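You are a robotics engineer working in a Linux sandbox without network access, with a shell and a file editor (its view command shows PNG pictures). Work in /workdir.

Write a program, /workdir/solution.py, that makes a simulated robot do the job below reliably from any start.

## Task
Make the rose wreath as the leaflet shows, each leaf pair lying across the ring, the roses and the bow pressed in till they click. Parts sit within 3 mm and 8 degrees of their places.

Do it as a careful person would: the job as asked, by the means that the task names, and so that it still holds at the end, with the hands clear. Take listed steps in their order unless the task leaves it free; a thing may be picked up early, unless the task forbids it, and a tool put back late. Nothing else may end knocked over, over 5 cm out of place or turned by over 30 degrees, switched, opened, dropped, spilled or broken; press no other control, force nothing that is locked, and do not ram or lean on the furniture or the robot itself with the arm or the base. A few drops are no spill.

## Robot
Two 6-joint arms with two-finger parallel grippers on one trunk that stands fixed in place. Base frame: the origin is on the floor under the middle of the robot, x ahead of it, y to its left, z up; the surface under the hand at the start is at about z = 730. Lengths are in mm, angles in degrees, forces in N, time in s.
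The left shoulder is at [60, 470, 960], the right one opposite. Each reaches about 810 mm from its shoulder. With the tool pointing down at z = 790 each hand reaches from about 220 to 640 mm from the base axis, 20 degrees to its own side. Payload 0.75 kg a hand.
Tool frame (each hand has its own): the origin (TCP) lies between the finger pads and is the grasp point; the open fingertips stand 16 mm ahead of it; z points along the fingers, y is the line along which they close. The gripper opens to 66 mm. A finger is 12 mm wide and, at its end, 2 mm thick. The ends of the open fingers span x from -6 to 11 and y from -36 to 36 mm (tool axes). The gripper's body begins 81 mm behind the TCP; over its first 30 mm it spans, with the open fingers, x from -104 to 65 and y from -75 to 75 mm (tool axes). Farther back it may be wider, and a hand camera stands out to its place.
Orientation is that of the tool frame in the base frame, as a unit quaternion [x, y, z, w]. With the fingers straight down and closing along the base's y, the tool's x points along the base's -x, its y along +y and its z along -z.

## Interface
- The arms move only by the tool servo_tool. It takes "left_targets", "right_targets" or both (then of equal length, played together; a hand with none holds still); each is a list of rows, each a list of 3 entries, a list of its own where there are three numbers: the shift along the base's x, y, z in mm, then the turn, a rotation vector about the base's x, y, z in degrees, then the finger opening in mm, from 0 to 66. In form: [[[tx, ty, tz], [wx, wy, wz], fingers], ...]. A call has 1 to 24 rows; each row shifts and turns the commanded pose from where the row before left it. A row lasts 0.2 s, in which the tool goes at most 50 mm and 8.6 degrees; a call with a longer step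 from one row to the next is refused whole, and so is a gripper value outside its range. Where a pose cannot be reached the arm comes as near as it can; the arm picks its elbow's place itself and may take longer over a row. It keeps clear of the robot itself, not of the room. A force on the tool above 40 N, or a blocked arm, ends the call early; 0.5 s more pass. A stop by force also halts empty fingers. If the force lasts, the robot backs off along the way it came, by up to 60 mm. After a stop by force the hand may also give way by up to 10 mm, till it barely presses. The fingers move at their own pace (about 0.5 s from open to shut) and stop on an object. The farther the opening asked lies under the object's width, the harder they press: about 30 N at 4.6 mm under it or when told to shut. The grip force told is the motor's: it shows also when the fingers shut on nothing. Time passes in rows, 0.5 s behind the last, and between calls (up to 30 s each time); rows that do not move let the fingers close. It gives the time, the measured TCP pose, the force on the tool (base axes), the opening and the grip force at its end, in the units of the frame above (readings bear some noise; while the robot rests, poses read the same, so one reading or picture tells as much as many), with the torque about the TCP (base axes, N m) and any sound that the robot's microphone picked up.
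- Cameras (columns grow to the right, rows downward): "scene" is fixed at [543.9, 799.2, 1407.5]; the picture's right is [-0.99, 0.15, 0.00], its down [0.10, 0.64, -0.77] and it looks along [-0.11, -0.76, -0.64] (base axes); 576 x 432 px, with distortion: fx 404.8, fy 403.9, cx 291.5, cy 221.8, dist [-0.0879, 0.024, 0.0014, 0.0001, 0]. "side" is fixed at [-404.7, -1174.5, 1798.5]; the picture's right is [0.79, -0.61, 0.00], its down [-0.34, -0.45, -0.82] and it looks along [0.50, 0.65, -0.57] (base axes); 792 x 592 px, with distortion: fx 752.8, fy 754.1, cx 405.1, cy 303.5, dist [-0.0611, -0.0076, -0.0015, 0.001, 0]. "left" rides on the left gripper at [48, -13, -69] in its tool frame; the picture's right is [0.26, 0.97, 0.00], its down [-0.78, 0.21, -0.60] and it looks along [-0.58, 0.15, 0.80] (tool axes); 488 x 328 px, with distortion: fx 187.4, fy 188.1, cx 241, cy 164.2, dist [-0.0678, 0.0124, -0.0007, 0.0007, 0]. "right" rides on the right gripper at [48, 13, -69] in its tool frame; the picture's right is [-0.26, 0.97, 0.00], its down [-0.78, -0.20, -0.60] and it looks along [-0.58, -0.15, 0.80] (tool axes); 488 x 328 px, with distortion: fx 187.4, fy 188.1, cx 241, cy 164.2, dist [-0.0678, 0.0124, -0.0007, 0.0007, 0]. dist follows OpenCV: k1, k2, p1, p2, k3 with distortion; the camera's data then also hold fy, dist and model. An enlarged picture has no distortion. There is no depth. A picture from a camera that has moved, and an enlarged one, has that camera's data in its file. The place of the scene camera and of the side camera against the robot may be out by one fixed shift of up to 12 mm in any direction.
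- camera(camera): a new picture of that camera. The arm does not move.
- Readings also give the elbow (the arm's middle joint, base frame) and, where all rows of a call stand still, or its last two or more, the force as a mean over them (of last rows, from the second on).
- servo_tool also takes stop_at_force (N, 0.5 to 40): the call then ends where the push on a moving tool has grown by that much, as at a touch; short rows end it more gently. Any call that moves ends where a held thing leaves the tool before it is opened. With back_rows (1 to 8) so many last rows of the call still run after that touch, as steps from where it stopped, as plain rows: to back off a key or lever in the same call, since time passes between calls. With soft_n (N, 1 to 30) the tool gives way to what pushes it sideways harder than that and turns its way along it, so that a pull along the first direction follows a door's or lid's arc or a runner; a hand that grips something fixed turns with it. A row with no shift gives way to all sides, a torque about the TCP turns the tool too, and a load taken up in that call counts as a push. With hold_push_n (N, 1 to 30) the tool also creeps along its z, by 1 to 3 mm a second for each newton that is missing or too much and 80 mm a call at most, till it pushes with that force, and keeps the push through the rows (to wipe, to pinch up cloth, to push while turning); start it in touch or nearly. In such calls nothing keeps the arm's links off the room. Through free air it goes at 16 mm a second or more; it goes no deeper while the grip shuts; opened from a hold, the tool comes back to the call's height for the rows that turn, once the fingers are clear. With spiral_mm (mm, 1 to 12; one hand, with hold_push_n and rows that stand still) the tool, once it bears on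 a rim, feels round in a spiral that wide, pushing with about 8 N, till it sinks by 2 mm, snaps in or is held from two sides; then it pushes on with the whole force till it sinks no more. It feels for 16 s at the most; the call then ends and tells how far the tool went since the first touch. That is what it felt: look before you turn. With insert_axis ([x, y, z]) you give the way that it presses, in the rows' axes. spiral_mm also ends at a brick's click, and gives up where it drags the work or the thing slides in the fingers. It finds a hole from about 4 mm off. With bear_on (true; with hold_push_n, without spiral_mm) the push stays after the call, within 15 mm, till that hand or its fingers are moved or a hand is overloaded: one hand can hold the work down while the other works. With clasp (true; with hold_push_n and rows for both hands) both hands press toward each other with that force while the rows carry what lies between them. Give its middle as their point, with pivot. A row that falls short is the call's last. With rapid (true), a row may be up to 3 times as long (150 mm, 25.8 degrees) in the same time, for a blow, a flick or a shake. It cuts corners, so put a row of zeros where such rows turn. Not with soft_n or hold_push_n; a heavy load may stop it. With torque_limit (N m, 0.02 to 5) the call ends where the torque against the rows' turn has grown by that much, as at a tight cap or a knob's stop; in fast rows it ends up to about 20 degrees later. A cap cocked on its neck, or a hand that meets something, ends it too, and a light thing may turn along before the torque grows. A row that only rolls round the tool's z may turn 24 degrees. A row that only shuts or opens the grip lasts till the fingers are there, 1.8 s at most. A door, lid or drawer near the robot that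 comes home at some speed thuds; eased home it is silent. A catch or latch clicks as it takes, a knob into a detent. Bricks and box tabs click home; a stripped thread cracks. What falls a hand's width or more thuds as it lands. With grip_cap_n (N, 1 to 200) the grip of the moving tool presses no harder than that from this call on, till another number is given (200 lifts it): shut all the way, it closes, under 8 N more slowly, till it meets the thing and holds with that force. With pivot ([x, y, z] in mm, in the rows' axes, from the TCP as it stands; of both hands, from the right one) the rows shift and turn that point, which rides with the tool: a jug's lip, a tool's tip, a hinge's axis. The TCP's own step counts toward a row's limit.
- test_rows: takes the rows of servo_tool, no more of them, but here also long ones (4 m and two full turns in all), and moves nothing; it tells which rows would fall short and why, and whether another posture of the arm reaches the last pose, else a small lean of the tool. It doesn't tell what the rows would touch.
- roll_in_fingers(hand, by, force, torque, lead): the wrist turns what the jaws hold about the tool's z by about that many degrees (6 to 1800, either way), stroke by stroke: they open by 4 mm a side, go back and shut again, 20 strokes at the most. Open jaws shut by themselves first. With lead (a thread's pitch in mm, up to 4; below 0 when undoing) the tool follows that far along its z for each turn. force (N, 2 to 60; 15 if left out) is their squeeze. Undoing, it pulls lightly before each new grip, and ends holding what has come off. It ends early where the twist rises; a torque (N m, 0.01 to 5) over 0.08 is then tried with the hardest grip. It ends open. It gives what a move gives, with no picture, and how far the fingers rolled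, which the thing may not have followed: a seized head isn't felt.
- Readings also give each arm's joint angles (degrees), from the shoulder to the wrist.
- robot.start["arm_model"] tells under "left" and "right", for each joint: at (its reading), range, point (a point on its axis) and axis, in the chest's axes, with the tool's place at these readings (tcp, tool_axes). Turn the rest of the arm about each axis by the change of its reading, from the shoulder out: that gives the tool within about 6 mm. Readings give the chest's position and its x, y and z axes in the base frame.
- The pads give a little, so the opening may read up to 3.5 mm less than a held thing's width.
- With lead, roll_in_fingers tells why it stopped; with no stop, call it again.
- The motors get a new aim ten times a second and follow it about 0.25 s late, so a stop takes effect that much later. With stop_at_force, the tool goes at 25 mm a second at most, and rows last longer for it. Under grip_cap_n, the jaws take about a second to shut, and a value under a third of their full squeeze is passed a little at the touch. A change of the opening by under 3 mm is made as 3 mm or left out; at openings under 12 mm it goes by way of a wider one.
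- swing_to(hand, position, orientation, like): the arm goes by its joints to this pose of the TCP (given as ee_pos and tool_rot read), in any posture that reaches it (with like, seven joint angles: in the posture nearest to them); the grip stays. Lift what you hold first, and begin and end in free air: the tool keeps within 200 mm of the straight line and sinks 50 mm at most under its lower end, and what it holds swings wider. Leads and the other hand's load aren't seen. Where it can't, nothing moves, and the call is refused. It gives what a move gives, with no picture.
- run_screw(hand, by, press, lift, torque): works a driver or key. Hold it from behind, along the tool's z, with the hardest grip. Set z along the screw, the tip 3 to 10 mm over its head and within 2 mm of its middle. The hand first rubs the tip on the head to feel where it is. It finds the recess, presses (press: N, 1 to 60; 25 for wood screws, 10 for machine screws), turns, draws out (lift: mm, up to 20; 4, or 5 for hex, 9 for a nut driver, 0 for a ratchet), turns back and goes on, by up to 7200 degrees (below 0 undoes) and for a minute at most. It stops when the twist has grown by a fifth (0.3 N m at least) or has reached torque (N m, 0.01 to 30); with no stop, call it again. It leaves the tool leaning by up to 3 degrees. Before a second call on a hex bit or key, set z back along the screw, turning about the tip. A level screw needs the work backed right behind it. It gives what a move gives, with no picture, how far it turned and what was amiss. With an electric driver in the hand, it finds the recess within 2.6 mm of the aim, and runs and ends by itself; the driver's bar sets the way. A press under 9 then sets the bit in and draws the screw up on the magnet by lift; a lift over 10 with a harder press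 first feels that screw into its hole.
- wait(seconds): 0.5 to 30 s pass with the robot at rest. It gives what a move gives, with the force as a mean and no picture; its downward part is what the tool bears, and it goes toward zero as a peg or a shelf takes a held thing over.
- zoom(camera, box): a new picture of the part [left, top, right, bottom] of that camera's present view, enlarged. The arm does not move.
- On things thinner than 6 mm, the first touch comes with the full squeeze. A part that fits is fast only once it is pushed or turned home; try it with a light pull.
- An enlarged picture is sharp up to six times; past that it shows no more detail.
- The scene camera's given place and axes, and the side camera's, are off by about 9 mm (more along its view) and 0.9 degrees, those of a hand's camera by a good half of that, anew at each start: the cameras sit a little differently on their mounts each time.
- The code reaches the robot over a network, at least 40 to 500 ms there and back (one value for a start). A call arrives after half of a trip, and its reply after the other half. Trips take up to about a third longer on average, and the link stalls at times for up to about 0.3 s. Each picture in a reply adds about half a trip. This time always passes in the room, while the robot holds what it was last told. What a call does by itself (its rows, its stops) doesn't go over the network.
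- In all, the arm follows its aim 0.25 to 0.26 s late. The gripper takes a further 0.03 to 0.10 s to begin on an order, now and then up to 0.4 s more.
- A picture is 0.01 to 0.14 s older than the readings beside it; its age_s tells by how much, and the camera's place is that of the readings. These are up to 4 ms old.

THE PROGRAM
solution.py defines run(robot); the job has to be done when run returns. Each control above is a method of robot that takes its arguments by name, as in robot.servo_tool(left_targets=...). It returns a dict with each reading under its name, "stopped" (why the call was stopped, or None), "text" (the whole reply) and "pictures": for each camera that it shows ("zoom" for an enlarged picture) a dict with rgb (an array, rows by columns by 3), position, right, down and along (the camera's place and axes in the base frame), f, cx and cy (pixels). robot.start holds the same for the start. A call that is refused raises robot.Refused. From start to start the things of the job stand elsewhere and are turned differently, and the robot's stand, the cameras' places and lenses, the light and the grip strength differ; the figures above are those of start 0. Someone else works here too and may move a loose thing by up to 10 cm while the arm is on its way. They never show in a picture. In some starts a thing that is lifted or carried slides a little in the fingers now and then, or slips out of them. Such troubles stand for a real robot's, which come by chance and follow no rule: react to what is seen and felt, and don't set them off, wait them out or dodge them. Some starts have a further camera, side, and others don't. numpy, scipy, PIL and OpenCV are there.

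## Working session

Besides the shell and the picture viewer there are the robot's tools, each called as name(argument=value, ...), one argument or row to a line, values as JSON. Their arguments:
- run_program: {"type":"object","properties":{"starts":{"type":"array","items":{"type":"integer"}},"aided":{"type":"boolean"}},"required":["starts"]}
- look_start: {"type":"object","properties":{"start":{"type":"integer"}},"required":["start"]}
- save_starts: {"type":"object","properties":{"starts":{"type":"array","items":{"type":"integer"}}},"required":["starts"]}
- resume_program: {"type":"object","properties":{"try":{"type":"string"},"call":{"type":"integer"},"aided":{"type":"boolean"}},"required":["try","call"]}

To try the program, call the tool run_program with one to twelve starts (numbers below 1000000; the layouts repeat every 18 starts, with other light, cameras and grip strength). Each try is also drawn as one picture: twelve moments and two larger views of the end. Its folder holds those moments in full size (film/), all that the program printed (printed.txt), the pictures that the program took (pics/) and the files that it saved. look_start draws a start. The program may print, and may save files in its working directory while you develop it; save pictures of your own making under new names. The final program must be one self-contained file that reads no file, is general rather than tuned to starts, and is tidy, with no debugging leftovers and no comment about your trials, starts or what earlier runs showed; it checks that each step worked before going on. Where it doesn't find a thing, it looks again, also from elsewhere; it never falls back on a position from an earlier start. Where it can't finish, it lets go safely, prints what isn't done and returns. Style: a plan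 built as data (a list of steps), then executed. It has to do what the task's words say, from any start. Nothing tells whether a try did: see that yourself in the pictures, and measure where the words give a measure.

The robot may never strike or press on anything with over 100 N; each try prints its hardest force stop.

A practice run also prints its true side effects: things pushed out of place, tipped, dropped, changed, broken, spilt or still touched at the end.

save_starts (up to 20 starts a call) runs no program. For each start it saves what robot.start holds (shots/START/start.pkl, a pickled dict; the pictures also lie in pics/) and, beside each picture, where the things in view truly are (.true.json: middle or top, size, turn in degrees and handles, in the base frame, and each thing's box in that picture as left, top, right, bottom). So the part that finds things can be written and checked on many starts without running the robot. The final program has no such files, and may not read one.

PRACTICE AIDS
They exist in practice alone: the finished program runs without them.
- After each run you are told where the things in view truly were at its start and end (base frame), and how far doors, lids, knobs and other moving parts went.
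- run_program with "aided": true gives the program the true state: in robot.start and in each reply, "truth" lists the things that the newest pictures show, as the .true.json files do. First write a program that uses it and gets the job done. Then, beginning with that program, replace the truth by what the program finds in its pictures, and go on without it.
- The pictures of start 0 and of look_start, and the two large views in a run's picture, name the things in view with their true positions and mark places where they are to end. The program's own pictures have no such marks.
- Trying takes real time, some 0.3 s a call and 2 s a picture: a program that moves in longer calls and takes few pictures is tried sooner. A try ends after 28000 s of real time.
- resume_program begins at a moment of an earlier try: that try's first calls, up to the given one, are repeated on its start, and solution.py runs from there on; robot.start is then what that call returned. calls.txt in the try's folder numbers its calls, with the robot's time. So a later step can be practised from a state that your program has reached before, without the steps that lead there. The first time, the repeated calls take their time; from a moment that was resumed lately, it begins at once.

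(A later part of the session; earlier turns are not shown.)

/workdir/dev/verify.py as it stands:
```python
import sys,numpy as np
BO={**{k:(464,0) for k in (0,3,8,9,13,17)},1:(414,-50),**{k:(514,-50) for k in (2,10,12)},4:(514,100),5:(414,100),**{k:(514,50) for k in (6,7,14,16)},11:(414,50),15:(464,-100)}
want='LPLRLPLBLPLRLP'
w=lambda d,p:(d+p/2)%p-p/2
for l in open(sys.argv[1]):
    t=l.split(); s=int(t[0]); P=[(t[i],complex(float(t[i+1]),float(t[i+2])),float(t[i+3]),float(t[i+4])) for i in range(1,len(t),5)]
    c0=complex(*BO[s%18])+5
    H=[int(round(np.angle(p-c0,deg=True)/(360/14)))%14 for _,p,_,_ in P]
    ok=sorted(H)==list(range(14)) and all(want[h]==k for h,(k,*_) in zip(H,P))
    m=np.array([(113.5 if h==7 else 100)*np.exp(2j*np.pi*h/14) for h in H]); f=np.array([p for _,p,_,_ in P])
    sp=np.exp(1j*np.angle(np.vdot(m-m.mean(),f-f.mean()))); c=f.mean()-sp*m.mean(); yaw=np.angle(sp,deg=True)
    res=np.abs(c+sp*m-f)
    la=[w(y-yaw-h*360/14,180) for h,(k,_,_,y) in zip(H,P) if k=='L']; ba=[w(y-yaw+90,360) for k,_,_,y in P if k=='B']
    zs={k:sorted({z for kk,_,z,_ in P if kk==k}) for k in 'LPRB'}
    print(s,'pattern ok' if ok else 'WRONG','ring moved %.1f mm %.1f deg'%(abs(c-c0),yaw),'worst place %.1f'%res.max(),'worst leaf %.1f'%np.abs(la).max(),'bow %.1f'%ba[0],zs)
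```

View /workdir/runs/052_start1033/film.png

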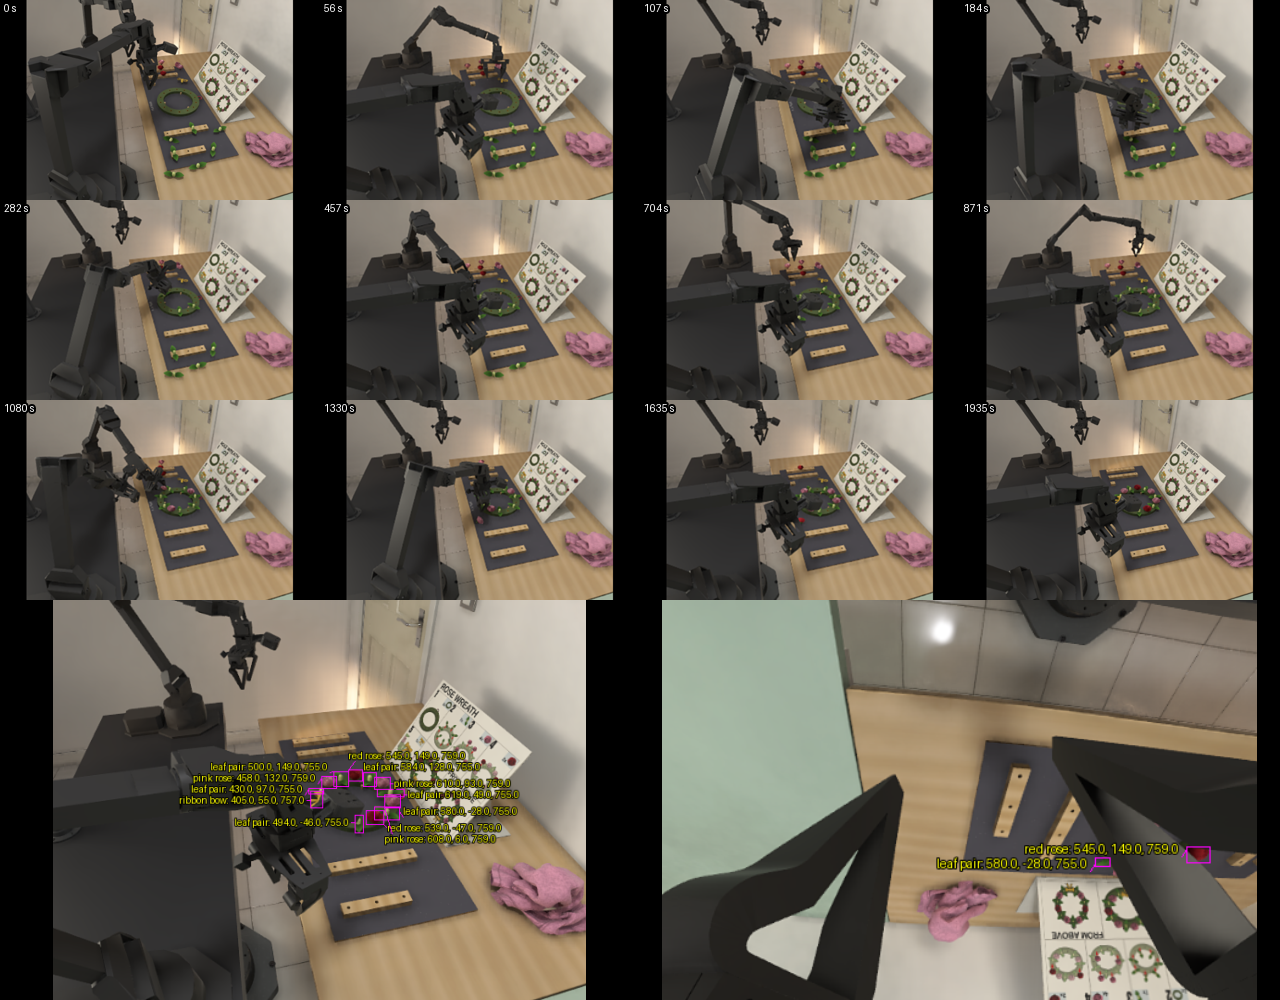

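run_program(
  starts=[1041,1042,1043,1044,1045,1046,2013,2014,2015,2016,2017,2018],
)

```text
start 1041: the program ran to its end; ended at 1800 s after 1028 calls; force stops 0; side effects: none; picture: runs/053_start1041/film.png
truly, at the start (base frame, mm): leaf pair middle [324.0, -483.0, 752.0], turned -15.0 degrees; leaf pair middle [291.0, -395.0, 746.0], turned 83.0 degrees; leaf pair middle [472.0, -308.0, 755.0], turned 93.0 degrees; leaf pair middle [574.0, -345.0, 752.0], turned -39.0 degrees; leaf pair middle [370.0, -538.0, 746.0], turned -11.0 degrees; leaf pair middle [405.0, -361.0, 752.0], turned -95.0 degrees; leaf pair middle [539.0, -452.0, 752.0], turned -135.0 degrees; ribbon bow middle [322.0, 80.0, 749.0], turned -39.0 degrees; pink rose middle [364.0, 254.0, 759.0], turned -90.0 degrees; red rose middle [607.0, 361.0, 750.0], turned -64.0 degrees; pink rose middle [481.0, 318.0, 750.0], turned 21.0 degrees; pink rose middle [573.0, 270.0, 756.0], turned 131.0 degrees; red rose middle [449.0, 174.0, 759.0], turned -90.0 degrees; pink rose middle [534.0, 174.0, 759.0], turned -90.0 degrees; wreath ring middle [483.0, -100.0, 744.0], turned -90.0 degrees; wreath project board middle [464.0, -100.0, 741.0], turned -90.0 degrees
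truly, at the end (base frame, mm): leaf pair middle [448.0, -198.0, 755.0], turned 78.0 degrees; leaf pair middle [532.0, -176.0, 755.0], turned -50.0 degrees; leaf pair middle [529.0, -20.0, 755.0], turned 51.0 degrees; leaf pair middle [568.0, -97.0, 755.0], turned 2.0 degrees; leaf pair middle [379.0, -146.0, 755.0], turned 30.0 degrees; leaf pair middle [443.0, -3.0, 755.0], turned 103.0 degrees; leaf pair middle [377.0, -59.0, 755.0], turned -24.0 degrees; ribbon bow middle [354.0, -102.0, 757.0], turned -90.0 degrees; pink rose middle [559.0, -141.0, 759.0], turned 172.0 degrees; red rose middle [494.0, -196.0, 759.0], turned -8.0 degrees; pink rose middle [556.0, -54.0, 759.0], turned 173.0 degrees; pink rose middle [408.0, -180.0, 759.0], turned -125.0 degrees; red rose middle [488.0, -1.0, 759.0], turned 3.0 degrees; pink rose middle [403.0, -24.0, 759.0], turned -139.0 degrees; wreath ring middle [482.0, -99.0, 744.0], turned -88.0 degrees
clear the view
find the ring
calibrate the right arm
calibrate the left arm
set leaf pair 1 of 7
set leaf pair 2 of 7
set leaf pair 3 of 7
set leaf pair 4 of 7
set leaf pair 5 of 7
set leaf pair 6 of 7
set leaf pair 7 of 7
check the wreath after the leaf pair
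set pink rose 1 of 4
set pink rose 2 of 4
set pink rose 3 of 4
set pink rose 4 of 4
set red rose 1 of 2
set red rose 2 of 2
set bow 1 of 1
check the wreath after the bow
take the hands clear
the wreath is made

start 1042: the program ran to its end; ended at 1560 s after 952 calls; force stops 0; side effects: none; picture: runs/053_start1042/film.png
truly, at the start (base frame, mm): leaf pair middle [355.0, -274.0, 752.0], turned 93.0 degrees; leaf pair middle [461.0, -175.0, 755.0], turned -90.0 degrees; leaf pair middle [548.0, -148.0, 752.0], turned -66.0 degrees; leaf pair middle [620.0, -293.0, 752.0], turned -60.0 degrees; leaf pair middle [399.0, -290.0, 755.0], turned -90.0 degrees; leaf pair middle [461.0, -290.0, 755.0], turned -90.0 degrees; leaf pair middle [553.0, -389.0, 746.0], turned -30.0 degrees; ribbon bow middle [464.0, 231.0, 747.0], turned -81.0 degrees; pink rose middle [414.0, 404.0, 759.0], turned -90.0 degrees; red rose middle [499.0, 404.0, 759.0], turned -90.0 degrees; pink rose middle [637.0, 433.0, 756.0], turned -41.0 degrees; pink rose middle [414.0, 324.0, 759.0], turned -90.0 degrees; red rose middle [542.0, 497.0, 750.0], turned -76.0 degrees; pink rose middle [416.0, 492.0, 750.0], turned -56.0 degrees; wreath project board middle [514.0, 50.0, 741.0], turned -90.0 degrees; wreath ring middle [533.0, 50.0, 744.0], turned -90.0 degrees
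truly, at the end (base frame, mm): leaf pair middle [619.0, 50.0, 755.0], turned 179.0 degrees; leaf pair middle [581.0, -28.0, 755.0], turned -51.0 degrees; leaf pair middle [429.0, 96.0, 755.0], turned -26.0 degrees; leaf pair middle [429.0, 9.0, 755.0], turned 26.0 degrees; leaf pair middle [582.0, 130.0, 755.0], turned -131.0 degrees; leaf pair middle [496.0, -46.0, 755.0], turned 76.0 degrees; leaf pair middle [498.0, 149.0, 755.0], turned -75.0 degrees; ribbon bow middle [405.0, 52.0, 757.0], turned -90.0 degrees; pink rose middle [456.0, -26.0, 759.0], turned -2.0 degrees; red rose middle [542.0, 149.0, 759.0], turned 60.0 degrees; pink rose middle [457.0, 131.0, 759.0], turned 119.0 degrees; pink rose middle [610.0, 94.0, 759.0], turned -15.0 degrees; red rose middle [540.0, -46.0, 759.0], turned 162.0 degrees; pink rose middle [609.0, 7.0, 759.0], turned -13.0 degrees
clear the view
find the ring
calibrate the right arm
calibrate the left arm
set leaf pair 1 of 7
set leaf pair 2 of 7
set leaf pair 3 of 7
set leaf pair 4 of 7
set leaf pair 5 of 7
set leaf pair 6 of 7
set leaf pair 7 of 7
check the wreath after the leaf pair
set pink rose 1 of 4
set pink rose 2 of 4
set pink rose 3 of 4
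set pink rose 4 of 4
set red rose 1 of 2
set red rose 2 of 2
set bow 1 of 1
check the wreath after the bow
take the hands clear
the wreath is made

start 1043: the program ran to its end; ended at 1581 s after 904 calls; force stops 0; side effects: none; picture: runs/053_start1043/film.png
truly, at the start (base frame, mm): leaf pair middle [314.0, -216.0, 752.0], turned 57.0 degrees; leaf pair middle [607.0, -298.0, 752.0], turned 62.0 degrees; leaf pair middle [473.0, -225.0, 755.0], turned -90.0 degrees; leaf pair middle [535.0, -225.0, 755.0], turned -90.0 degrees; leaf pair middle [403.0, -432.0, 746.0], turned -56.0 degrees; leaf pair middle [438.0, -307.0, 745.0], turned -14.0 degrees; leaf pair middle [495.0, -419.0, 739.0], turned 161.0 degrees; ribbon bow middle [365.0, 183.0, 753.0], turned -141.0 degrees; pink rose middle [364.0, 354.0, 759.0], turned -90.0 degrees; red rose middle [525.0, 424.0, 750.0], turned -63.0 degrees; pink rose middle [369.0, 448.0, 750.0], turned -35.0 degrees; pink rose middle [364.0, 274.0, 759.0], turned -90.0 degrees; red rose middle [444.0, 432.0, 750.0], turned -167.0 degrees; pink rose middle [575.0, 340.0, 756.0], turned -177.0 degrees; wreath ring middle [483.0, 0.0, 744.0], turned -90.0 degrees; wreath project board middle [464.0, 0.0, 741.0], turned -90.0 degrees
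truly, at the end (base frame, mm): leaf pair middle [525.0, -83.0, 755.0], turned -55.0 degrees; leaf pair middle [439.0, -96.0, 755.0], turned 73.0 degrees; leaf pair middle [568.0, -8.0, 755.0], turned -7.0 degrees; leaf pair middle [453.0, 98.0, 755.0], turned -82.0 degrees; leaf pair middle [537.0, 73.0, 755.0], turned 52.0 degrees; leaf pair middle [382.0, 49.0, 755.0], turned -29.0 degrees; leaf pair middle [376.0, -38.0, 755.0], turned 21.0 degrees; ribbon bow middle [355.0, 7.0, 757.0], turned -91.0 degrees; pink rose middle [413.0, 82.0, 759.0], turned -19.0 degrees; red rose middle [498.0, 95.0, 759.0], turned 19.0 degrees; pink rose middle [556.0, -50.0, 759.0], turned 15.0 degrees; pink rose middle [561.0, 37.0, 759.0], turned 86.0 degrees; red rose middle [484.0, -99.0, 759.0], turned 87.0 degrees; pink rose middle [400.0, -75.0, 759.0], turned -172.0 degrees
clear the view
find the ring
calibrate the right arm
calibrate the left arm
set leaf pair 1 of 7
set leaf pair 2 of 7
set leaf pair 3 of 7
set leaf pair 4 of 7
set leaf pair 5 of 7
set leaf pair 6 of 7
set leaf pair 7 of 7
check the wreath after the leaf pair
set pink rose 1 of 4
set pink rose 2 of 4
set pink rose 3 of 4
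set pink rose 4 of 4
set red rose 1 of 2
  setback: the red rose got away from the closing fingers
set red rose 2 of 2
set bow 1 of 1
check the wreath after the bow
take the hands clear
the wreath is made

start 1044: the program ran to its end; ended at 1602 s after 969 calls; force stops 0; side effects: none; picture: runs/053_start1044/film.png
truly, at the start (base frame, mm): leaf pair middle [381.0, -189.0, 745.0], turned 33.0 degrees; leaf pair middle [593.0, -223.0, 752.0], turned 122.0 degrees; leaf pair middle [473.0, -225.0, 755.0], turned -90.0 degrees; leaf pair middle [535.0, -225.0, 755.0], turned -90.0 degrees; leaf pair middle [378.0, -376.0, 752.0], turned 96.0 degrees; leaf pair middle [496.0, -418.0, 746.0], turned -13.0 degrees; leaf pair middle [548.0, -360.0, 752.0], turned 12.0 degrees; ribbon bow middle [541.0, 198.0, 747.0], turned 152.0 degrees; pink rose middle [364.0, 354.0, 759.0], turned -90.0 degrees; red rose middle [578.0, 372.0, 756.0], turned -16.0 degrees; pink rose middle [499.0, 443.0, 750.0], turned -116.0 degrees; pink rose middle [364.0, 274.0, 759.0], turned -90.0 degrees; red rose middle [401.0, 448.0, 750.0], turned 36.0 degrees; pink rose middle [578.0, 275.0, 756.0], turned 130.0 degrees; wreath ring middle [483.0, 0.0, 744.0], turned -90.0 degrees; wreath project board middle [464.0, 0.0, 741.0], turned -90.0 degrees
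truly, at the end (base frame, mm): leaf pair middle [531.0, -78.0, 755.0], turned -50.0 degrees; leaf pair middle [380.0, 46.0, 755.0], turned 153.0 degrees; leaf pair middle [570.0, -1.0, 755.0], turned 176.0 degrees; leaf pair middle [450.0, 99.0, 755.0], turned -81.0 degrees; leaf pair middle [379.0, -41.0, 755.0], turned 24.0 degrees; leaf pair middle [533.0, 78.0, 755.0], turned -130.0 degrees; leaf pair middle [446.0, -96.0, 755.0], turned -106.0 degrees; ribbon bow middle [356.0, 2.0, 757.0], turned -89.0 degrees; pink rose middle [410.0, 80.0, 759.0], turned -16.0 degrees; red rose middle [494.0, 98.0, 759.0], turned 84.0 degrees; pink rose middle [558.0, -44.0, 759.0], turned 161.0 degrees; pink rose middle [560.0, 43.0, 759.0], turned 157.0 degrees; red rose middle [491.0, -97.0, 759.0], turned -46.0 degrees; pink rose middle [406.0, -76.0, 759.0], turned 31.0 degrees
clear the view
find the ring
calibrate the right arm
calibrate the left arm
set leaf pair 1 of 7
set leaf pair 2 of 7
set leaf pair 3 of 7
set leaf pair 4 of 7
set leaf pair 5 of 7
set leaf pair 6 of 7
set leaf pair 7 of 7
check the wreath after the leaf pair
set pink rose 1 of 4
set pink rose 2 of 4
set pink rose 3 of 4
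set pink rose 4 of 4
  setback: the pink rose is no longer where it was seen
set red rose 1 of 2
set red rose 2 of 2
set bow 1 of 1
check the wreath after the bow
take the hands clear
the wreath is made

start 1045: the program ran to its end; ended at 1584 s after 954 calls; force stops 0; side effects: none; picture: runs/053_start1045/film.png
truly, at the start (base frame, mm): leaf pair middle [298.0, -243.0, 745.0], turned -148.0 degrees; leaf pair middle [237.0, -305.0, 746.0], turned 98.0 degrees; leaf pair middle [519.0, -416.0, 752.0], turned -164.0 degrees; leaf pair middle [525.0, -331.0, 752.0], turned 146.0 degrees; leaf pair middle [429.0, -493.0, 746.0], turned 102.0 degrees; leaf pair middle [317.0, -493.0, 746.0], turned -168.0 degrees; leaf pair middle [365.0, -350.0, 752.0], turned -130.0 degrees; ribbon bow middle [280.0, 129.0, 747.0], turned -113.0 degrees; pink rose middle [305.0, 388.0, 750.0], turned 134.0 degrees; red rose middle [386.0, 368.0, 744.0], turned 24.0 degrees; pink rose middle [325.0, 269.0, 756.0], turned 44.0 degrees; pink rose middle [520.0, 391.0, 750.0], turned 93.0 degrees; red rose middle [399.0, 224.0, 759.0], turned -90.0 degrees; pink rose middle [526.0, 227.0, 756.0], turned 156.0 degrees; wreath ring middle [433.0, -50.0, 744.0], turned -90.0 degrees; wreath project board middle [414.0, -50.0, 741.0], turned -90.0 degrees
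truly, at the end (base frame, mm): leaf pair middle [485.0, 28.0, 755.0], turned 49.0 degrees; leaf pair middle [479.0, -128.0, 755.0], turned -52.0 degrees; leaf pair middle [331.0, -2.0, 755.0], turned -26.0 degrees; leaf pair middle [520.0, -52.0, 755.0], turned 178.0 degrees; leaf pair middle [395.0, -145.0, 755.0], turned -104.0 degrees; leaf pair middle [329.0, -89.0, 755.0], turned -155.0 degrees; leaf pair middle [401.0, 50.0, 755.0], turned 100.0 degrees; ribbon bow middle [306.0, -44.0, 757.0], turned -94.0 degrees; pink rose middle [360.0, 32.0, 759.0], turned -71.0 degrees; red rose middle [439.0, -147.0, 759.0], turned -159.0 degrees; pink rose middle [512.0, -8.0, 759.0], turned -88.0 degrees; pink rose middle [509.0, -95.0, 759.0], turned -94.0 degrees; red rose middle [446.0, 49.0, 759.0], turned 48.0 degrees; pink rose middle [355.0, -124.0, 759.0], turned 84.0 degrees; wreath ring middle [434.0, -48.0, 744.0], turned -92.0 degrees
clear the view
find the ring
calibrate the right arm
calibrate the left arm
set leaf pair 1 of 7
set leaf pair 2 of 7
set leaf pair 3 of 7
set leaf pair 4 of 7
set leaf pair 5 of 7
set leaf pair 6 of 7
set leaf pair 7 of 7
check the wreath after the leaf pair
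set pink rose 1 of 4
set pink rose 2 of 4
set pink rose 3 of 4
  setback: the pink rose is not in the fingers as it should be
set pink rose 4 of 4
set red rose 1 of 2
set red rose 2 of 2
  setback: the red rose is not in the fingers as it should be
set bow 1 of 1
check the wreath after the bow
take the hands clear
the wreath is made

start 1046: the program ran to its end; ended at 1782 s after 1079 calls; force stops 0; side effects: none; picture: runs/053_start1046/film.png
truly, at the start (base frame, mm): leaf pair middle [364.0, -293.0, 752.0], turned 84.0 degrees; leaf pair middle [461.0, -275.0, 755.0], turned -90.0 degrees; leaf pair middle [523.0, -275.0, 755.0], turned -90.0 degrees; leaf pair middle [619.0, -284.0, 752.0], turned -114.0 degrees; leaf pair middle [399.0, -390.0, 755.0], turned -90.0 degrees; leaf pair middle [436.0, -490.0, 746.0], turned -116.0 degrees; leaf pair middle [585.0, -415.0, 752.0], turned -58.0 degrees; ribbon bow middle [458.0, 132.0, 747.0], turned 44.0 degrees; pink rose middle [638.0, 391.0, 750.0], turned 140.0 degrees; red rose middle [404.0, 368.0, 750.0], turned 72.0 degrees; pink rose middle [499.0, 367.0, 750.0], turned -38.0 degrees; pink rose middle [422.0, 264.0, 756.0], turned 165.0 degrees; red rose middle [499.0, 224.0, 759.0], turned -90.0 degrees; pink rose middle [627.0, 276.0, 756.0], turned 60.0 degrees; wreath ring middle [533.0, -50.0, 744.0], turned -90.0 degrees; wreath project board middle [514.0, -50.0, 741.0], turned -90.0 degrees
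truly, at the end (base frame, mm): leaf pair middle [501.0, -151.0, 755.0], turned -102.0 degrees; leaf pair middle [585.0, -128.0, 755.0], turned 128.0 degrees; leaf pair middle [494.0, 44.0, 755.0], turned -78.0 degrees; leaf pair middle [428.0, -13.0, 755.0], turned -25.0 degrees; leaf pair middle [432.0, -99.0, 755.0], turned -154.0 degrees; leaf pair middle [579.0, 28.0, 755.0], turned -127.0 degrees; leaf pair middle [620.0, -49.0, 755.0], turned -1.0 degrees; ribbon bow middle [406.0, -56.0, 757.0], turned -89.0 degrees; pink rose middle [611.0, -92.0, 759.0], turned 155.0 degrees; red rose middle [545.0, -149.0, 759.0], turned 168.0 degrees; pink rose middle [461.0, -132.0, 759.0], turned 15.0 degrees; pink rose middle [455.0, 24.0, 759.0], turned 14.0 degrees; red rose middle [539.0, 46.0, 759.0], turned -30.0 degrees; pink rose middle [608.0, -6.0, 759.0], turned -153.0 degrees
clear the view
find the ring
calibrate the right arm
calibrate the left arm
set leaf pair 1 of 7
set leaf pair 2 of 7
set leaf pair 3 of 7
set leaf pair 4 of 7
set leaf pair 5 of 7
set leaf pair 6 of 7
set leaf pair 7 of 7
check the wreath after the leaf pair
set pink rose 1 of 4
set pink rose 2 of 4
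  setback: the pink rose is not in the fingers as it should be
set pink rose 3 of 4
set pink rose 4 of 4
set red rose 1 of 2
set red rose 2 of 2
set bow 1 of 1
check the wreath after the bow
take the hands clear
the wreath is made

start 2013: the program ran to its end; ended at 1477 s after 908 calls; force stops 0; side effects: none; picture: runs/053_start2013/film.png
truly, at the start (base frame, mm): leaf pair middle [324.0, -483.0, 752.0], turned -15.0 degrees; leaf pair middle [291.0, -395.0, 746.0], turned 83.0 degrees; leaf pair middle [472.0, -308.0, 755.0], turned 93.0 degrees; leaf pair middle [574.0, -345.0, 752.0], turned -39.0 degrees; leaf pair middle [370.0, -538.0, 746.0], turned -11.0 degrees; leaf pair middle [405.0, -361.0, 752.0], turned -95.0 degrees; leaf pair middle [539.0, -452.0, 752.0], turned -135.0 degrees; ribbon bow middle [322.0, 80.0, 749.0], turned -39.0 degrees; pink rose middle [364.0, 254.0, 759.0], turned -90.0 degrees; red rose middle [607.0, 361.0, 750.0], turned -64.0 degrees; pink rose middle [481.0, 318.0, 750.0], turned 21.0 degrees; pink rose middle [573.0, 270.0, 756.0], turned 131.0 degrees; red rose middle [449.0, 174.0, 759.0], turned -90.0 degrees; pink rose middle [534.0, 174.0, 759.0], turned -90.0 degrees; wreath ring middle [483.0, -100.0, 744.0], turned -90.0 degrees; wreath project board middle [464.0, -100.0, 741.0], turned -90.0 degrees
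truly, at the end (base frame, mm): leaf pair middle [450.0, -198.0, 755.0], turned 81.0 degrees; leaf pair middle [534.0, -175.0, 755.0], turned 131.0 degrees; leaf pair middle [527.0, -19.0, 755.0], turned -129.0 degrees; leaf pair middle [568.0, -96.0, 755.0], turned 5.0 degrees; leaf pair middle [380.0, -147.0, 755.0], turned 27.0 degrees; leaf pair middle [442.0, -4.0, 755.0], turned 102.0 degrees; leaf pair middle [376.0, -61.0, 755.0], turned -24.0 degrees; ribbon bow middle [354.0, -105.0, 757.0], turned -88.0 degrees; pink rose middle [559.0, -140.0, 759.0], turned -180.0 degrees; red rose middle [495.0, -196.0, 759.0], turned -7.0 degrees; pink rose middle [556.0, -52.0, 759.0], turned 65.0 degrees; pink rose middle [409.0, -180.0, 759.0], turned 80.0 degrees; red rose middle [486.0, -2.0, 759.0], turned 4.0 degrees; pink rose middle [403.0, -25.0, 759.0], turned -47.0 degrees; wreath ring middle [481.0, -100.0, 744.0], turned -88.0 degrees
clear the view
find the ring
calibrate the right arm
calibrate the left arm
set leaf pair 1 of 7
set leaf pair 2 of 7
set leaf pair 3 of 7
set leaf pair 4 of 7
set leaf pair 5 of 7
set leaf pair 6 of 7
set leaf pair 7 of 7
check the wreath after the leaf pair
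set pink rose 1 of 4
set pink rose 2 of 4
set pink rose 3 of 4
set pink rose 4 of 4
set red rose 1 of 2
set red rose 2 of 2
set bow 1 of 1
check the wreath after the bow
take the hands clear
the wreath is made

start 2014: the program ran to its end; ended at 2066 s after 1242 calls; force stops 0; side effects: none; picture: runs/053_start2014/film.png
truly, at the start (base frame, mm): leaf pair middle [355.0, -274.0, 752.0], turned 93.0 degrees; leaf pair middle [461.0, -175.0, 755.0], turned -90.0 degrees; leaf pair middle [548.0, -148.0, 752.0], turned -66.0 degrees; leaf pair middle [620.0, -293.0, 752.0], turned -60.0 degrees; leaf pair middle [399.0, -290.0, 755.0], turned -90.0 degrees; leaf pair middle [461.0, -290.0, 755.0], turned -90.0 degrees; leaf pair middle [553.0, -389.0, 746.0], turned -30.0 degrees; ribbon bow middle [464.0, 232.0, 747.0], turned -81.0 degrees; pink rose middle [414.0, 405.0, 759.0], turned -90.0 degrees; red rose middle [499.0, 405.0, 759.0], turned -90.0 degrees; pink rose middle [636.0, 433.0, 756.0], turned -41.0 degrees; pink rose middle [414.0, 325.0, 759.0], turned -90.0 degrees; red rose middle [542.0, 498.0, 750.0], turned -76.0 degrees; pink rose middle [416.0, 493.0, 750.0], turned -56.0 degrees; wreath ring middle [533.0, 50.0, 744.0], turned -90.0 degrees; wreath project board middle [514.0, 50.0, 741.0], turned -90.0 degrees
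truly, at the end (base frame, mm): leaf pair middle [619.0, 49.0, 755.0], turned 178.0 degrees; leaf pair middle [429.0, 5.0, 755.0], turned -157.0 degrees; leaf pair middle [498.0, -49.0, 755.0], turned -102.0 degrees; leaf pair middle [428.0, 91.0, 755.0], turned -27.0 degrees; leaf pair middle [581.0, 128.0, 755.0], turned -131.0 degrees; leaf pair middle [582.0, -29.0, 755.0], turned -51.0 degrees; leaf pair middle [495.0, 146.0, 755.0], turned -79.0 degrees; ribbon bow middle [405.0, 48.0, 757.0], turned -90.0 degrees; pink rose middle [455.0, 126.0, 759.0], turned 165.0 degrees; red rose middle [540.0, 147.0, 759.0], turned 57.0 degrees; pink rose middle [458.0, -31.0, 759.0], turned -62.0 degrees; pink rose middle [609.0, 94.0, 759.0], turned 57.0 degrees; red rose middle [542.0, -49.0, 759.0], turned 180.0 degrees; pink rose middle [610.0, 6.0, 759.0], turned -53.0 degrees
clear the view
find the ring
calibrate the right arm
calibrate the left arm
set leaf pair 1 of 7
  setback: the leaf pair sits too far askew in the fingers
set leaf pair 2 of 7
  setback: the leaf pair is not in hole 12
set leaf pair 3 of 7
set leaf pair 4 of 7
set leaf pair 5 of 7
set leaf pair 6 of 7
set leaf pair 7 of 7
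check the wreath after the leaf pair
set pink rose 1 of 4
set pink rose 2 of 4
  setback: the pink rose could not be brought to its place: stopped in row 6 (left hand): the held thing left the tool; the commanded pose is now the measured one
set pink rose 3 of 4
set pink rose 4 of 4
set red rose 1 of 2
set red rose 2 of 2
  setback: the red rose is no longer where it was set
set bow 1 of 1
check the wreath after the bow
take the hands clear
the wreath is made

start 2015: the program ran to its end; ended at 1715 s after 902 calls; force stops 0; side effects: none; picture: runs/053_start2015/film.png
truly, at the start (base frame, mm): leaf pair middle [314.0, -216.0, 752.0], turned 57.0 degrees; leaf pair middle [607.0, -298.0, 752.0], turned 62.0 degrees; leaf pair middle [473.0, -225.0, 755.0], turned -90.0 degrees; leaf pair middle [535.0, -225.0, 755.0], turned -90.0 degrees; leaf pair middle [403.0, -432.0, 746.0], turned -56.0 degrees; leaf pair middle [438.0, -307.0, 745.0], turned -14.0 degrees; leaf pair middle [495.0, -419.0, 739.0], turned 161.0 degrees; ribbon bow middle [365.0, 183.0, 753.0], turned -141.0 degrees; pink rose middle [364.0, 354.0, 759.0], turned -90.0 degrees; red rose middle [525.0, 424.0, 750.0], turned -63.0 degrees; pink rose middle [369.0, 448.0, 750.0], turned -35.0 degrees; pink rose middle [364.0, 274.0, 759.0], turned -90.0 degrees; red rose middle [444.0, 432.0, 750.0], turned -167.0 degrees; pink rose middle [575.0, 340.0, 756.0], turned -177.0 degrees; wreath ring middle [483.0, 0.0, 744.0], turned -90.0 degrees; wreath project board middle [464.0, 0.0, 741.0], turned -90.0 degrees
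truly, at the end (base frame, mm): leaf pair middle [529.0, -80.0, 755.0], turned -52.0 degrees; leaf pair middle [444.0, -97.0, 755.0], turned 76.0 degrees; leaf pair middle [569.0, -3.0, 755.0], turned -179.0 degrees; leaf pair middle [449.0, 97.0, 755.0], turned -76.0 degrees; leaf pair middle [533.0, 76.0, 755.0], turned -129.0 degrees; leaf pair middle [380.0, 46.0, 755.0], turned -26.0 degrees; leaf pair middle [378.0, -41.0, 755.0], turned 24.0 degrees; ribbon bow middle [354.0, 3.0, 757.0], turned -91.0 degrees; pink rose middle [409.0, 80.0, 759.0], turned -19.0 degrees; red rose middle [493.0, 96.0, 759.0], turned -136.0 degrees; pink rose middle [558.0, -46.0, 759.0], turned 19.0 degrees; pink rose middle [560.0, 41.0, 759.0], turned 88.0 degrees; red rose middle [488.0, -98.0, 759.0], turned 17.0 degrees; pink rose middle [403.0, -77.0, 759.0], turned 172.0 degrees
clear the view
find the ring
calibrate the right arm
calibrate the left arm
set leaf pair 1 of 7
set leaf pair 2 of 7
set leaf pair 3 of 7
set leaf pair 4 of 7
set leaf pair 5 of 7
set leaf pair 6 of 7
set leaf pair 7 of 7
check the wreath after the leaf pair
set pink rose 1 of 4
set pink rose 2 of 4
set pink rose 3 of 4
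set pink rose 4 of 4
set red rose 1 of 2
set red rose 2 of 2
set bow 1 of 1
  setback: the bow is no longer where it was seen
check the wreath after the bow
take the hands clear
the wreath is made

start 2016: the program ran to its end; ended at 1502 s after 815 calls; force stops 0; side effects: none; picture: runs/053_start2016/film.png
truly, at the start (base frame, mm): leaf pair middle [381.0, -189.0, 745.0], turned 33.0 degrees; leaf pair middle [593.0, -223.0, 752.0], turned 122.0 degrees; leaf pair middle [473.0, -225.0, 755.0], turned -90.0 degrees; leaf pair middle [535.0, -225.0, 755.0], turned -90.0 degrees; leaf pair middle [378.0, -376.0, 752.0], turned 96.0 degrees; leaf pair middle [496.0, -418.0, 746.0], turned -13.0 degrees; leaf pair middle [548.0, -360.0, 752.0], turned 12.0 degrees; ribbon bow middle [541.0, 198.0, 747.0], turned 152.0 degrees; pink rose middle [364.0, 354.0, 759.0], turned -90.0 degrees; red rose middle [578.0, 372.0, 756.0], turned -16.0 degrees; pink rose middle [499.0, 443.0, 750.0], turned -116.0 degrees; pink rose middle [364.0, 274.0, 759.0], turned -90.0 degrees; red rose middle [401.0, 448.0, 750.0], turned 36.0 degrees; pink rose middle [578.0, 275.0, 756.0], turned 130.0 degrees; wreath ring middle [483.0, 0.0, 744.0], turned -90.0 degrees; wreath project board middle [464.0, 0.0, 741.0], turned -90.0 degrees
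truly, at the end (base frame, mm): leaf pair middle [534.0, -76.0, 755.0], turned -51.0 degrees; leaf pair middle [379.0, 43.0, 755.0], turned 154.0 degrees; leaf pair middle [570.0, 3.0, 755.0], turned 0.0 degrees; leaf pair middle [445.0, 98.0, 755.0], turned -77.0 degrees; leaf pair middle [380.0, -44.0, 755.0], turned 25.0 degrees; leaf pair middle [531.0, 80.0, 755.0], turned 53.0 degrees; leaf pair middle [449.0, -97.0, 755.0], turned -104.0 degrees; ribbon bow middle [355.0, -1.0, 757.0], turned -90.0 degrees; pink rose middle [406.0, 79.0, 759.0], turned 79.0 degrees; red rose middle [490.0, 100.0, 759.0], turned 91.0 degrees; pink rose middle [561.0, -41.0, 759.0], turned -51.0 degrees; pink rose middle [409.0, -77.0, 759.0], turned 64.0 degrees; red rose middle [493.0, -95.0, 759.0], turned 87.0 degrees; pink rose middle [559.0, 47.0, 759.0], turned 48.0 degrees
clear the view
find the ring
calibrate the right arm
calibrate the left arm
set leaf pair 1 of 7
set leaf pair 2 of 7
set leaf pair 3 of 7
set leaf pair 4 of 7
set leaf pair 5 of 7
set leaf pair 6 of 7
set leaf pair 7 of 7
check the wreath after the leaf pair
set pink rose 1 of 4
set pink rose 2 of 4
set pink rose 3 of 4
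set pink rose 4 of 4
set red rose 1 of 2
set red rose 2 of 2
set bow 1 of 1
check the wreath after the bow
take the hands clear
the wreath is made

start 2017: the program ran to its end; ended at 1621 s after 893 calls; force stops 0; side effects: none; picture: runs/053_start2017/film.png
truly, at the start (base frame, mm): leaf pair middle [298.0, -243.0, 745.0], turned -148.0 degrees; leaf pair middle [237.0, -305.0, 746.0], turned 98.0 degrees; leaf pair middle [519.0, -416.0, 752.0], turned -164.0 degrees; leaf pair middle [525.0, -331.0, 752.0], turned 146.0 degrees; leaf pair middle [429.0, -493.0, 746.0], turned 102.0 degrees; leaf pair middle [317.0, -493.0, 746.0], turned -168.0 degrees; leaf pair middle [365.0, -350.0, 752.0], turned -130.0 degrees; ribbon bow middle [280.0, 129.0, 747.0], turned -113.0 degrees; pink rose middle [305.0, 388.0, 750.0], turned 134.0 degrees; red rose middle [386.0, 368.0, 744.0], turned 24.0 degrees; pink rose middle [325.0, 269.0, 756.0], turned 44.0 degrees; pink rose middle [520.0, 391.0, 750.0], turned 93.0 degrees; red rose middle [399.0, 224.0, 759.0], turned -90.0 degrees; pink rose middle [526.0, 227.0, 756.0], turned 156.0 degrees; wreath ring middle [433.0, -50.0, 744.0], turned -90.0 degrees; wreath project board middle [414.0, -50.0, 741.0], turned -90.0 degrees
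truly, at the end (base frame, mm): leaf pair middle [481.0, 28.0, 755.0], turned 51.0 degrees; leaf pair middle [483.0, -129.0, 755.0], turned -51.0 degrees; leaf pair middle [329.0, -10.0, 755.0], turned -26.0 degrees; leaf pair middle [519.0, -51.0, 755.0], turned -179.0 degrees; leaf pair middle [398.0, -150.0, 755.0], turned -102.0 degrees; leaf pair middle [330.0, -97.0, 755.0], turned -155.0 degrees; leaf pair middle [397.0, 45.0, 755.0], turned 104.0 degrees; ribbon bow middle [305.0, -53.0, 757.0], turned -89.0 degrees; pink rose middle [510.0, -94.0, 759.0], turned 102.0 degrees; red rose middle [443.0, -150.0, 759.0], turned -85.0 degrees; pink rose middle [509.0, -8.0, 759.0], turned -82.0 degrees; pink rose middle [356.0, 25.0, 759.0], turned -137.0 degrees; red rose middle [441.0, 46.0, 759.0], turned 52.0 degrees; pink rose middle [359.0, -130.0, 759.0], turned 41.0 degrees; wreath ring middle [433.0, -52.0, 744.0], turned -89.0 degrees
clear the view
find the ring
calibrate the right arm
calibrate the left arm
set leaf pair 1 of 7
set leaf pair 2 of 7
set leaf pair 3 of 7
set leaf pair 4 of 7
set leaf pair 5 of 7
set leaf pair 6 of 7
set leaf pair 7 of 7
check the wreath after the leaf pair
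set pink rose 1 of 4
set pink rose 2 of 4
set pink rose 3 of 4
set pink rose 4 of 4
set red rose 1 of 2
set red rose 2 of 2
set bow 1 of 1
check the wreath after the bow
take the hands clear
the wreath is made

start 2018: the program ran to its end; ended at 1791 s after 936 calls; force stops 0; side effects: none; picture: runs/053_start2018/film.png
truly, at the start (base frame, mm): leaf pair middle [364.0, -293.0, 752.0], turned 84.0 degrees; leaf pair middle [461.0, -275.0, 755.0], turned -90.0 degrees; leaf pair middle [523.0, -275.0, 755.0], turned -90.0 degrees; leaf pair middle [619.0, -284.0, 752.0], turned -114.0 degrees; leaf pair middle [399.0, -390.0, 755.0], turned -90.0 degrees; leaf pair middle [436.0, -490.0, 746.0], turned -116.0 degrees; leaf pair middle [585.0, -415.0, 752.0], turned -58.0 degrees; ribbon bow middle [458.0, 132.0, 747.0], turned 44.0 degrees; pink rose middle [638.0, 391.0, 750.0], turned 140.0 degrees; red rose middle [404.0, 368.0, 750.0], turned 72.0 degrees; pink rose middle [499.0, 367.0, 750.0], turned -38.0 degrees; pink rose middle [422.0, 264.0, 756.0], turned 165.0 degrees; red rose middle [499.0, 225.0, 759.0], turned -90.0 degrees; pink rose middle [627.0, 276.0, 756.0], turned 60.0 degrees; wreath project board middle [514.0, -50.0, 741.0], turned -90.0 degrees; wreath ring middle [533.0, -50.0, 744.0], turned -90.0 degrees
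truly, at the end (base frame, mm): leaf pair middle [497.0, -145.0, 755.0], turned 75.0 degrees; leaf pair middle [582.0, -126.0, 755.0], turned 128.0 degrees; leaf pair middle [499.0, 50.0, 755.0], turned -75.0 degrees; leaf pair middle [430.0, -4.0, 755.0], turned -27.0 degrees; leaf pair middle [430.0, -90.0, 755.0], turned -156.0 degrees; leaf pair middle [620.0, -49.0, 755.0], turned 2.0 degrees; leaf pair middle [583.0, 30.0, 755.0], turned -131.0 degrees; ribbon bow middle [406.0, -47.0, 757.0], turned -90.0 degrees; pink rose middle [609.0, -92.0, 759.0], turned 159.0 degrees; red rose middle [542.0, -145.0, 759.0], turned 32.0 degrees; pink rose middle [611.0, -5.0, 759.0], turned -9.0 degrees; pink rose middle [458.0, -125.0, 759.0], turned 12.0 degrees; red rose middle [543.0, 49.0, 759.0], turned -29.0 degrees; pink rose middle [459.0, 31.0, 759.0], turned 7.0 degrees
clear the view
find the ring
calibrate the right arm
calibrate the left arm
set leaf pair 1 of 7
set leaf pair 2 of 7
set leaf pair 3 of 7
set leaf pair 4 of 7
set leaf pair 5 of 7
set leaf pair 6 of 7
  setback: the leaf pair got away from the closing fingers
set leaf pair 7 of 7
check the wreath after the leaf pair
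set pink rose 1 of 4
set pink rose 2 of 4
set pink rose 3 of 4
set pink rose 4 of 4
set red rose 1 of 2
set red rose 2 of 2
set bow 1 of 1
check the wreath after the bow
take the hands clear
the wreath is made
```

```bash
cd /workdir; cat > tmp/ends053.txt <<'EOF'
1041 L 448 -198 755 78 L 532 -176 755 -50 L 529 -20 755 51 L 568 -97 755 2 L 379 -146 755 30 L 443 -3 755 103 L 377 -59 755 -24 B 354 -102 757 -90 P 559 -141 759 172 R 494 -196 759 -8 P 556 -54 759 173 P 408 -180 759 -125 R 488 -1 759 3 P 403 -24 759 -139
1042 L 619 50 755 179 L 581 -28 755 -51 L 429 96 755 -26 L 429 9 755 26 L 582 130 755 -131 L 496 -46 755 76 L 498 149 755 -75 B 405 52 757 -90 P 456 -26 759 -2 R 542 149 759 60 P 457 131 759 119 P 610 94 759 -15 R 540 -46 759 162 P 609 7 759 -13
1043 L 525 -83 755 -55 L 439 -96 755 73 L 568 -8 755 -7 L 453 98 755 -82 L 537 73 755 52 L 382 49 755 -29 L 376 -38 755 21 B 355 7 757 -91 P 413 82 759 -19 R 498 95 759 19 P 556 -50 759 15 P 561 37 759 86 R 484 -99 759 87 P 400 -75 759 -172
1044 L 531 -78 755 -50 L 380 46 755 153 L 570 -1 755 176 L 450 99 755 -81 L 379 -41 755 24 L 533 78 755 -130 L 446 -96 755 -106 B 356 2 757 -89 P 410 80 759 -16 R 494 98 759 84 P 558 -44 759 161 P 560 43 759 157 R 491 -97 759 -46 P 406 -76 759 31
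1045 L 485 28 755 49 L 479 -128 755 -52 L 331 -2 755 -26 L 520 -52 755 178 L 395 -145 755 -104 L 329 -89 755 -155 L 401 50 755 100 B 306 -44 757 -94 P 360 32 759 -71 R 439 -147 759 -159 P 512 -8 759 -88 P 509 -95 759 -94 R 446 49 759 48 P 355 -124 759 84
1046 L 501 -151 755 -102 L 585 -128 755 128 L 494 44 755 -78 L 428 -13 755 -25 L 432 -99 755 -154 L 579 28 755 -127 L 620 -49 755 -1 B 406 -56 757 -89 P 611 -92 759 155 R 545 -149 759 168 P 461 -132 759 15 P 455 24 759 14 R 539 46 759 -30 P 608 -6 759 -153
2013 L 450 -198 755 81 L 534 -175 755 131 L 527 -19 755 -129 L 568 -96 755 5 L 380 -147 755 27 L 442 -4 755 102 L 376 -61 755 -24 B 354 -105 757 -88 P 559 -140 759 -180 R 495 -196 759 -7 P 556 -52 759 65 P 409 -180 759 80 R 486 -2 759 4 P 403 -25 759 -47
2014 L 619 49 755 178 L 429 5 755 -157 L 498 -49 755 -102 L 428 91 755 -27 L 581 128 755 -131 L 582 -29 755 -51 L 495 146 755 -79 B 405 48 757 -90 P 455 126 759 165 R 540 147 759 57 P 458 -31 759 -62 P 609 94 759 57 R 542 -49 759 180 P 610 6 759 -53
2015 L 529 -80 755 -52 L 444 -97 755 76 L 569 -3 755 -179 L 449 97 755 -76 L 533 76 755 -129 L 380 46 755 -26 L 378 -41 755 24 B 354 3 757 -91 P 409 80 759 -19 R 493 96 759 -136 P 558 -46 759 19 P 560 41 759 88 R 488 -98 759 17 P 403 -77 759 172
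2016 L 534 -76 755 -51 L 379 43 755 154 L 570 3 755 0 L 445 98 755 -77 L 380 -44 755 25 L 531 80 755 53 L 449 -97 755 -104 B 355 -1 757 -90 P 406 79 759 79 R 490 100 759 91 P 561 -41 759 -51 P 409 -77 759 64 R 493 -95 759 87 P 559 47 759 48
2017 L 481 28 755 51 L 483 -129 755 -51 L 329 -10 755 -26 L 519 -51 755 -179 L 398 -150 755 -102 L 330 -97 755 -155 L 397 45 755 104 B 305 -53 757 -89 P 510 -94 759 102 R 443 -150 759 -85 P 509 -8 759 -82 P 356 25 759 -137 R 441 46 759 52 P 359 -130 759 41
2018 L 497 -145 755 75 L 582 -126 755 128 L 499 50 755 -75 L 430 -4 755 -27 L 430 -90 755 -156 L 620 -49 755 2 L 583 30 755 -131 B 406 -47 757 -90 P 609 -92 759 159 R 542 -145 759 32 P 611 -5 759 -9 P 458 -125 759 12 R 543 49 759 -29 P 459 31 759 7
EOF
python3 dev/verify.py tmp/ends053.txt; echo; grep -h setback runs/05[23]_*/printed.txt | sed -E 's/(pink|red) rose|leaf pair|bow/X/; s/[0-9]+/N/g' | cut -c1-120 | sort | uniq -c | sort -rn; echo "tries with setbacks: $(grep -l setback runs/05[23]_*/printed.txt | wc -l)"; cmp solution.py runs/053_start2018/solution.py && cmp solution.py runs/052_start1029/solution.py && echo same; grep -nE "open\(|pickle|truth|imwrite|TODO|start [0-9]|trial" solution.py; grep -n "#" solution.py | grep -v "# ----" | cut -c1-150
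```

```text
1041 pattern ok ring moved 1.1 mm 1.6 deg worst place 1.3 worst leaf 2.7 bow -1.6 {'L': [755.0], 'P': [759.0], 'R': [759.0], 'B': [757.0]}
1042 pattern ok ring moved 1.5 mm -0.5 deg worst place 0.9 worst leaf 2.7 bow 0.5 {'L': [755.0], 'P': [759.0], 'R': [759.0], 'B': [757.0]}
1043 pattern ok ring moved 0.8 mm -4.1 deg worst place 1.2 worst leaf 4.6 bow 3.1 {'L': [755.0], 'P': [759.0], 'R': [759.0], 'B': [757.0]}
1044 pattern ok ring moved 1.2 mm -1.0 deg worst place 1.2 worst leaf 3.0 bow 2.0 {'L': [755.0], 'P': [759.0], 'R': [759.0], 'B': [757.0]}
1045 pattern ok ring moved 2.0 mm -1.9 deg worst place 0.9 worst leaf 1.7 bow -2.1 {'L': [755.0], 'P': [759.0], 'R': [759.0], 'B': [757.0]}
1046 pattern ok ring moved 2.5 mm 2.1 deg worst place 1.0 worst leaf 3.1 bow -1.1 {'L': [755.0], 'P': [759.0], 'R': [759.0], 'B': [757.0]}
2013 pattern ok ring moved 1.0 mm 2.5 deg worst place 1.1 worst leaf 3.3 bow -0.5 {'L': [755.0], 'P': [759.0], 'R': [759.0], 'B': [757.0]}
2014 pattern ok ring moved 1.3 mm 0.7 deg worst place 1.0 worst leaf 3.4 bow -0.7 {'L': [755.0], 'P': [759.0], 'R': [759.0], 'B': [757.0]}
2015 pattern ok ring moved 0.5 mm -1.6 deg worst place 1.2 worst leaf 2.7 bow 0.6 {'L': [755.0], 'P': [759.0], 'R': [759.0], 'B': [757.0]}
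2016 pattern ok ring moved 1.5 mm 1.0 deg worst place 1.2 worst leaf 2.2 bow -1.0 {'L': [755.0], 'P': [759.0], 'R': [759.0], 'B': [757.0]}
2017 pattern ok ring moved 2.1 mm 0.7 deg worst place 1.3 worst leaf 1.4 bow 0.3 {'L': [755.0], 'P': [759.0], 'R': [759.0], 'B': [757.0]}
2018 pattern ok ring moved 2.6 mm -0.5 deg worst place 0.9 worst leaf 2.6 bow 0.5 {'L': [755.0], 'P': [759.0], 'R': [759.0], 'B': [757.0]}

      6   setback: the X is no longer where it was seen
      3   setback: the X is not in the fingers as it should be
      3   setback: the X is not in hole N
      3   setback: the X got away from the closing fingers
      2   setback: the X sits too far askew in the fingers
      2   setback: the X could not be brought to its place: stopped in row N (left hand): the held thing left the tool; the comm
      1   setback: there is no X where one was expected
      1   setback: the stem of the X does not find the hole
      1   setback: the X is no longer where it was set
      1   setback: the X has slid in the fingers
      1   setback: the X could not be brought to its place: out of reach
tries with setbacks: 14
same
261:# A part's origin is the tip of its stem, z runs up the stem, x along the blades or the bow's loops.
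322:    width: float        # across the gripped faces
323:    opening: float      # of the fingers on their way in
324:    least: float        # opening under which they have lost the part
326:    narrowest: float = 0.0  # opening down to which they must stay clear of blades, loops and tails
327:    heights: tuple = ()     # up the stem, the best first
328:    spins: range = ()       # turns of the hand round the stem at which the grip is firm
330:    rolls: tuple = (0,)     # sideways leans of the hand; closing on a stem, the fingers put them right
341:    symmetry: int       # degrees round the stem after which it looks the same
343:    rests: tuple        # tilt and heading of "up" in the part's frame, for each way it can lie
344:    stops: tuple        # the rests in which it may be put down on the way, each with its cost
346:    room: float         # that it needs round it when it is put down
347:    handles: tuple      # points at which it may be snatched out of a tight place
348:    wings: tuple        # points at which it may be pushed round in its hole
349:    turns: tuple        # of its x from the ring's radius, at which it is to sit
351:    uprights: tuple = (UP,)  # it falls right way up if "up", mirrored to positive x, is within 90 degrees of these
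412:LEAST_BEND = 4.0  # of the wrist's command; through the straight position the arm would change its posture
416:JOINT_STIFFNESS = np.array([0.75, 4.6, 3.9, 0.3, 0.65, 0.18])  # N m for each degree
423:# Along a finger: z, then the section's extent in x and its extent outward from the gap.
872:# In the ring's frame: x from, x to, y from, y to, top.
2150:# The leaflet's steps after the first, with the holes counted from the ring's hanging loop.
```

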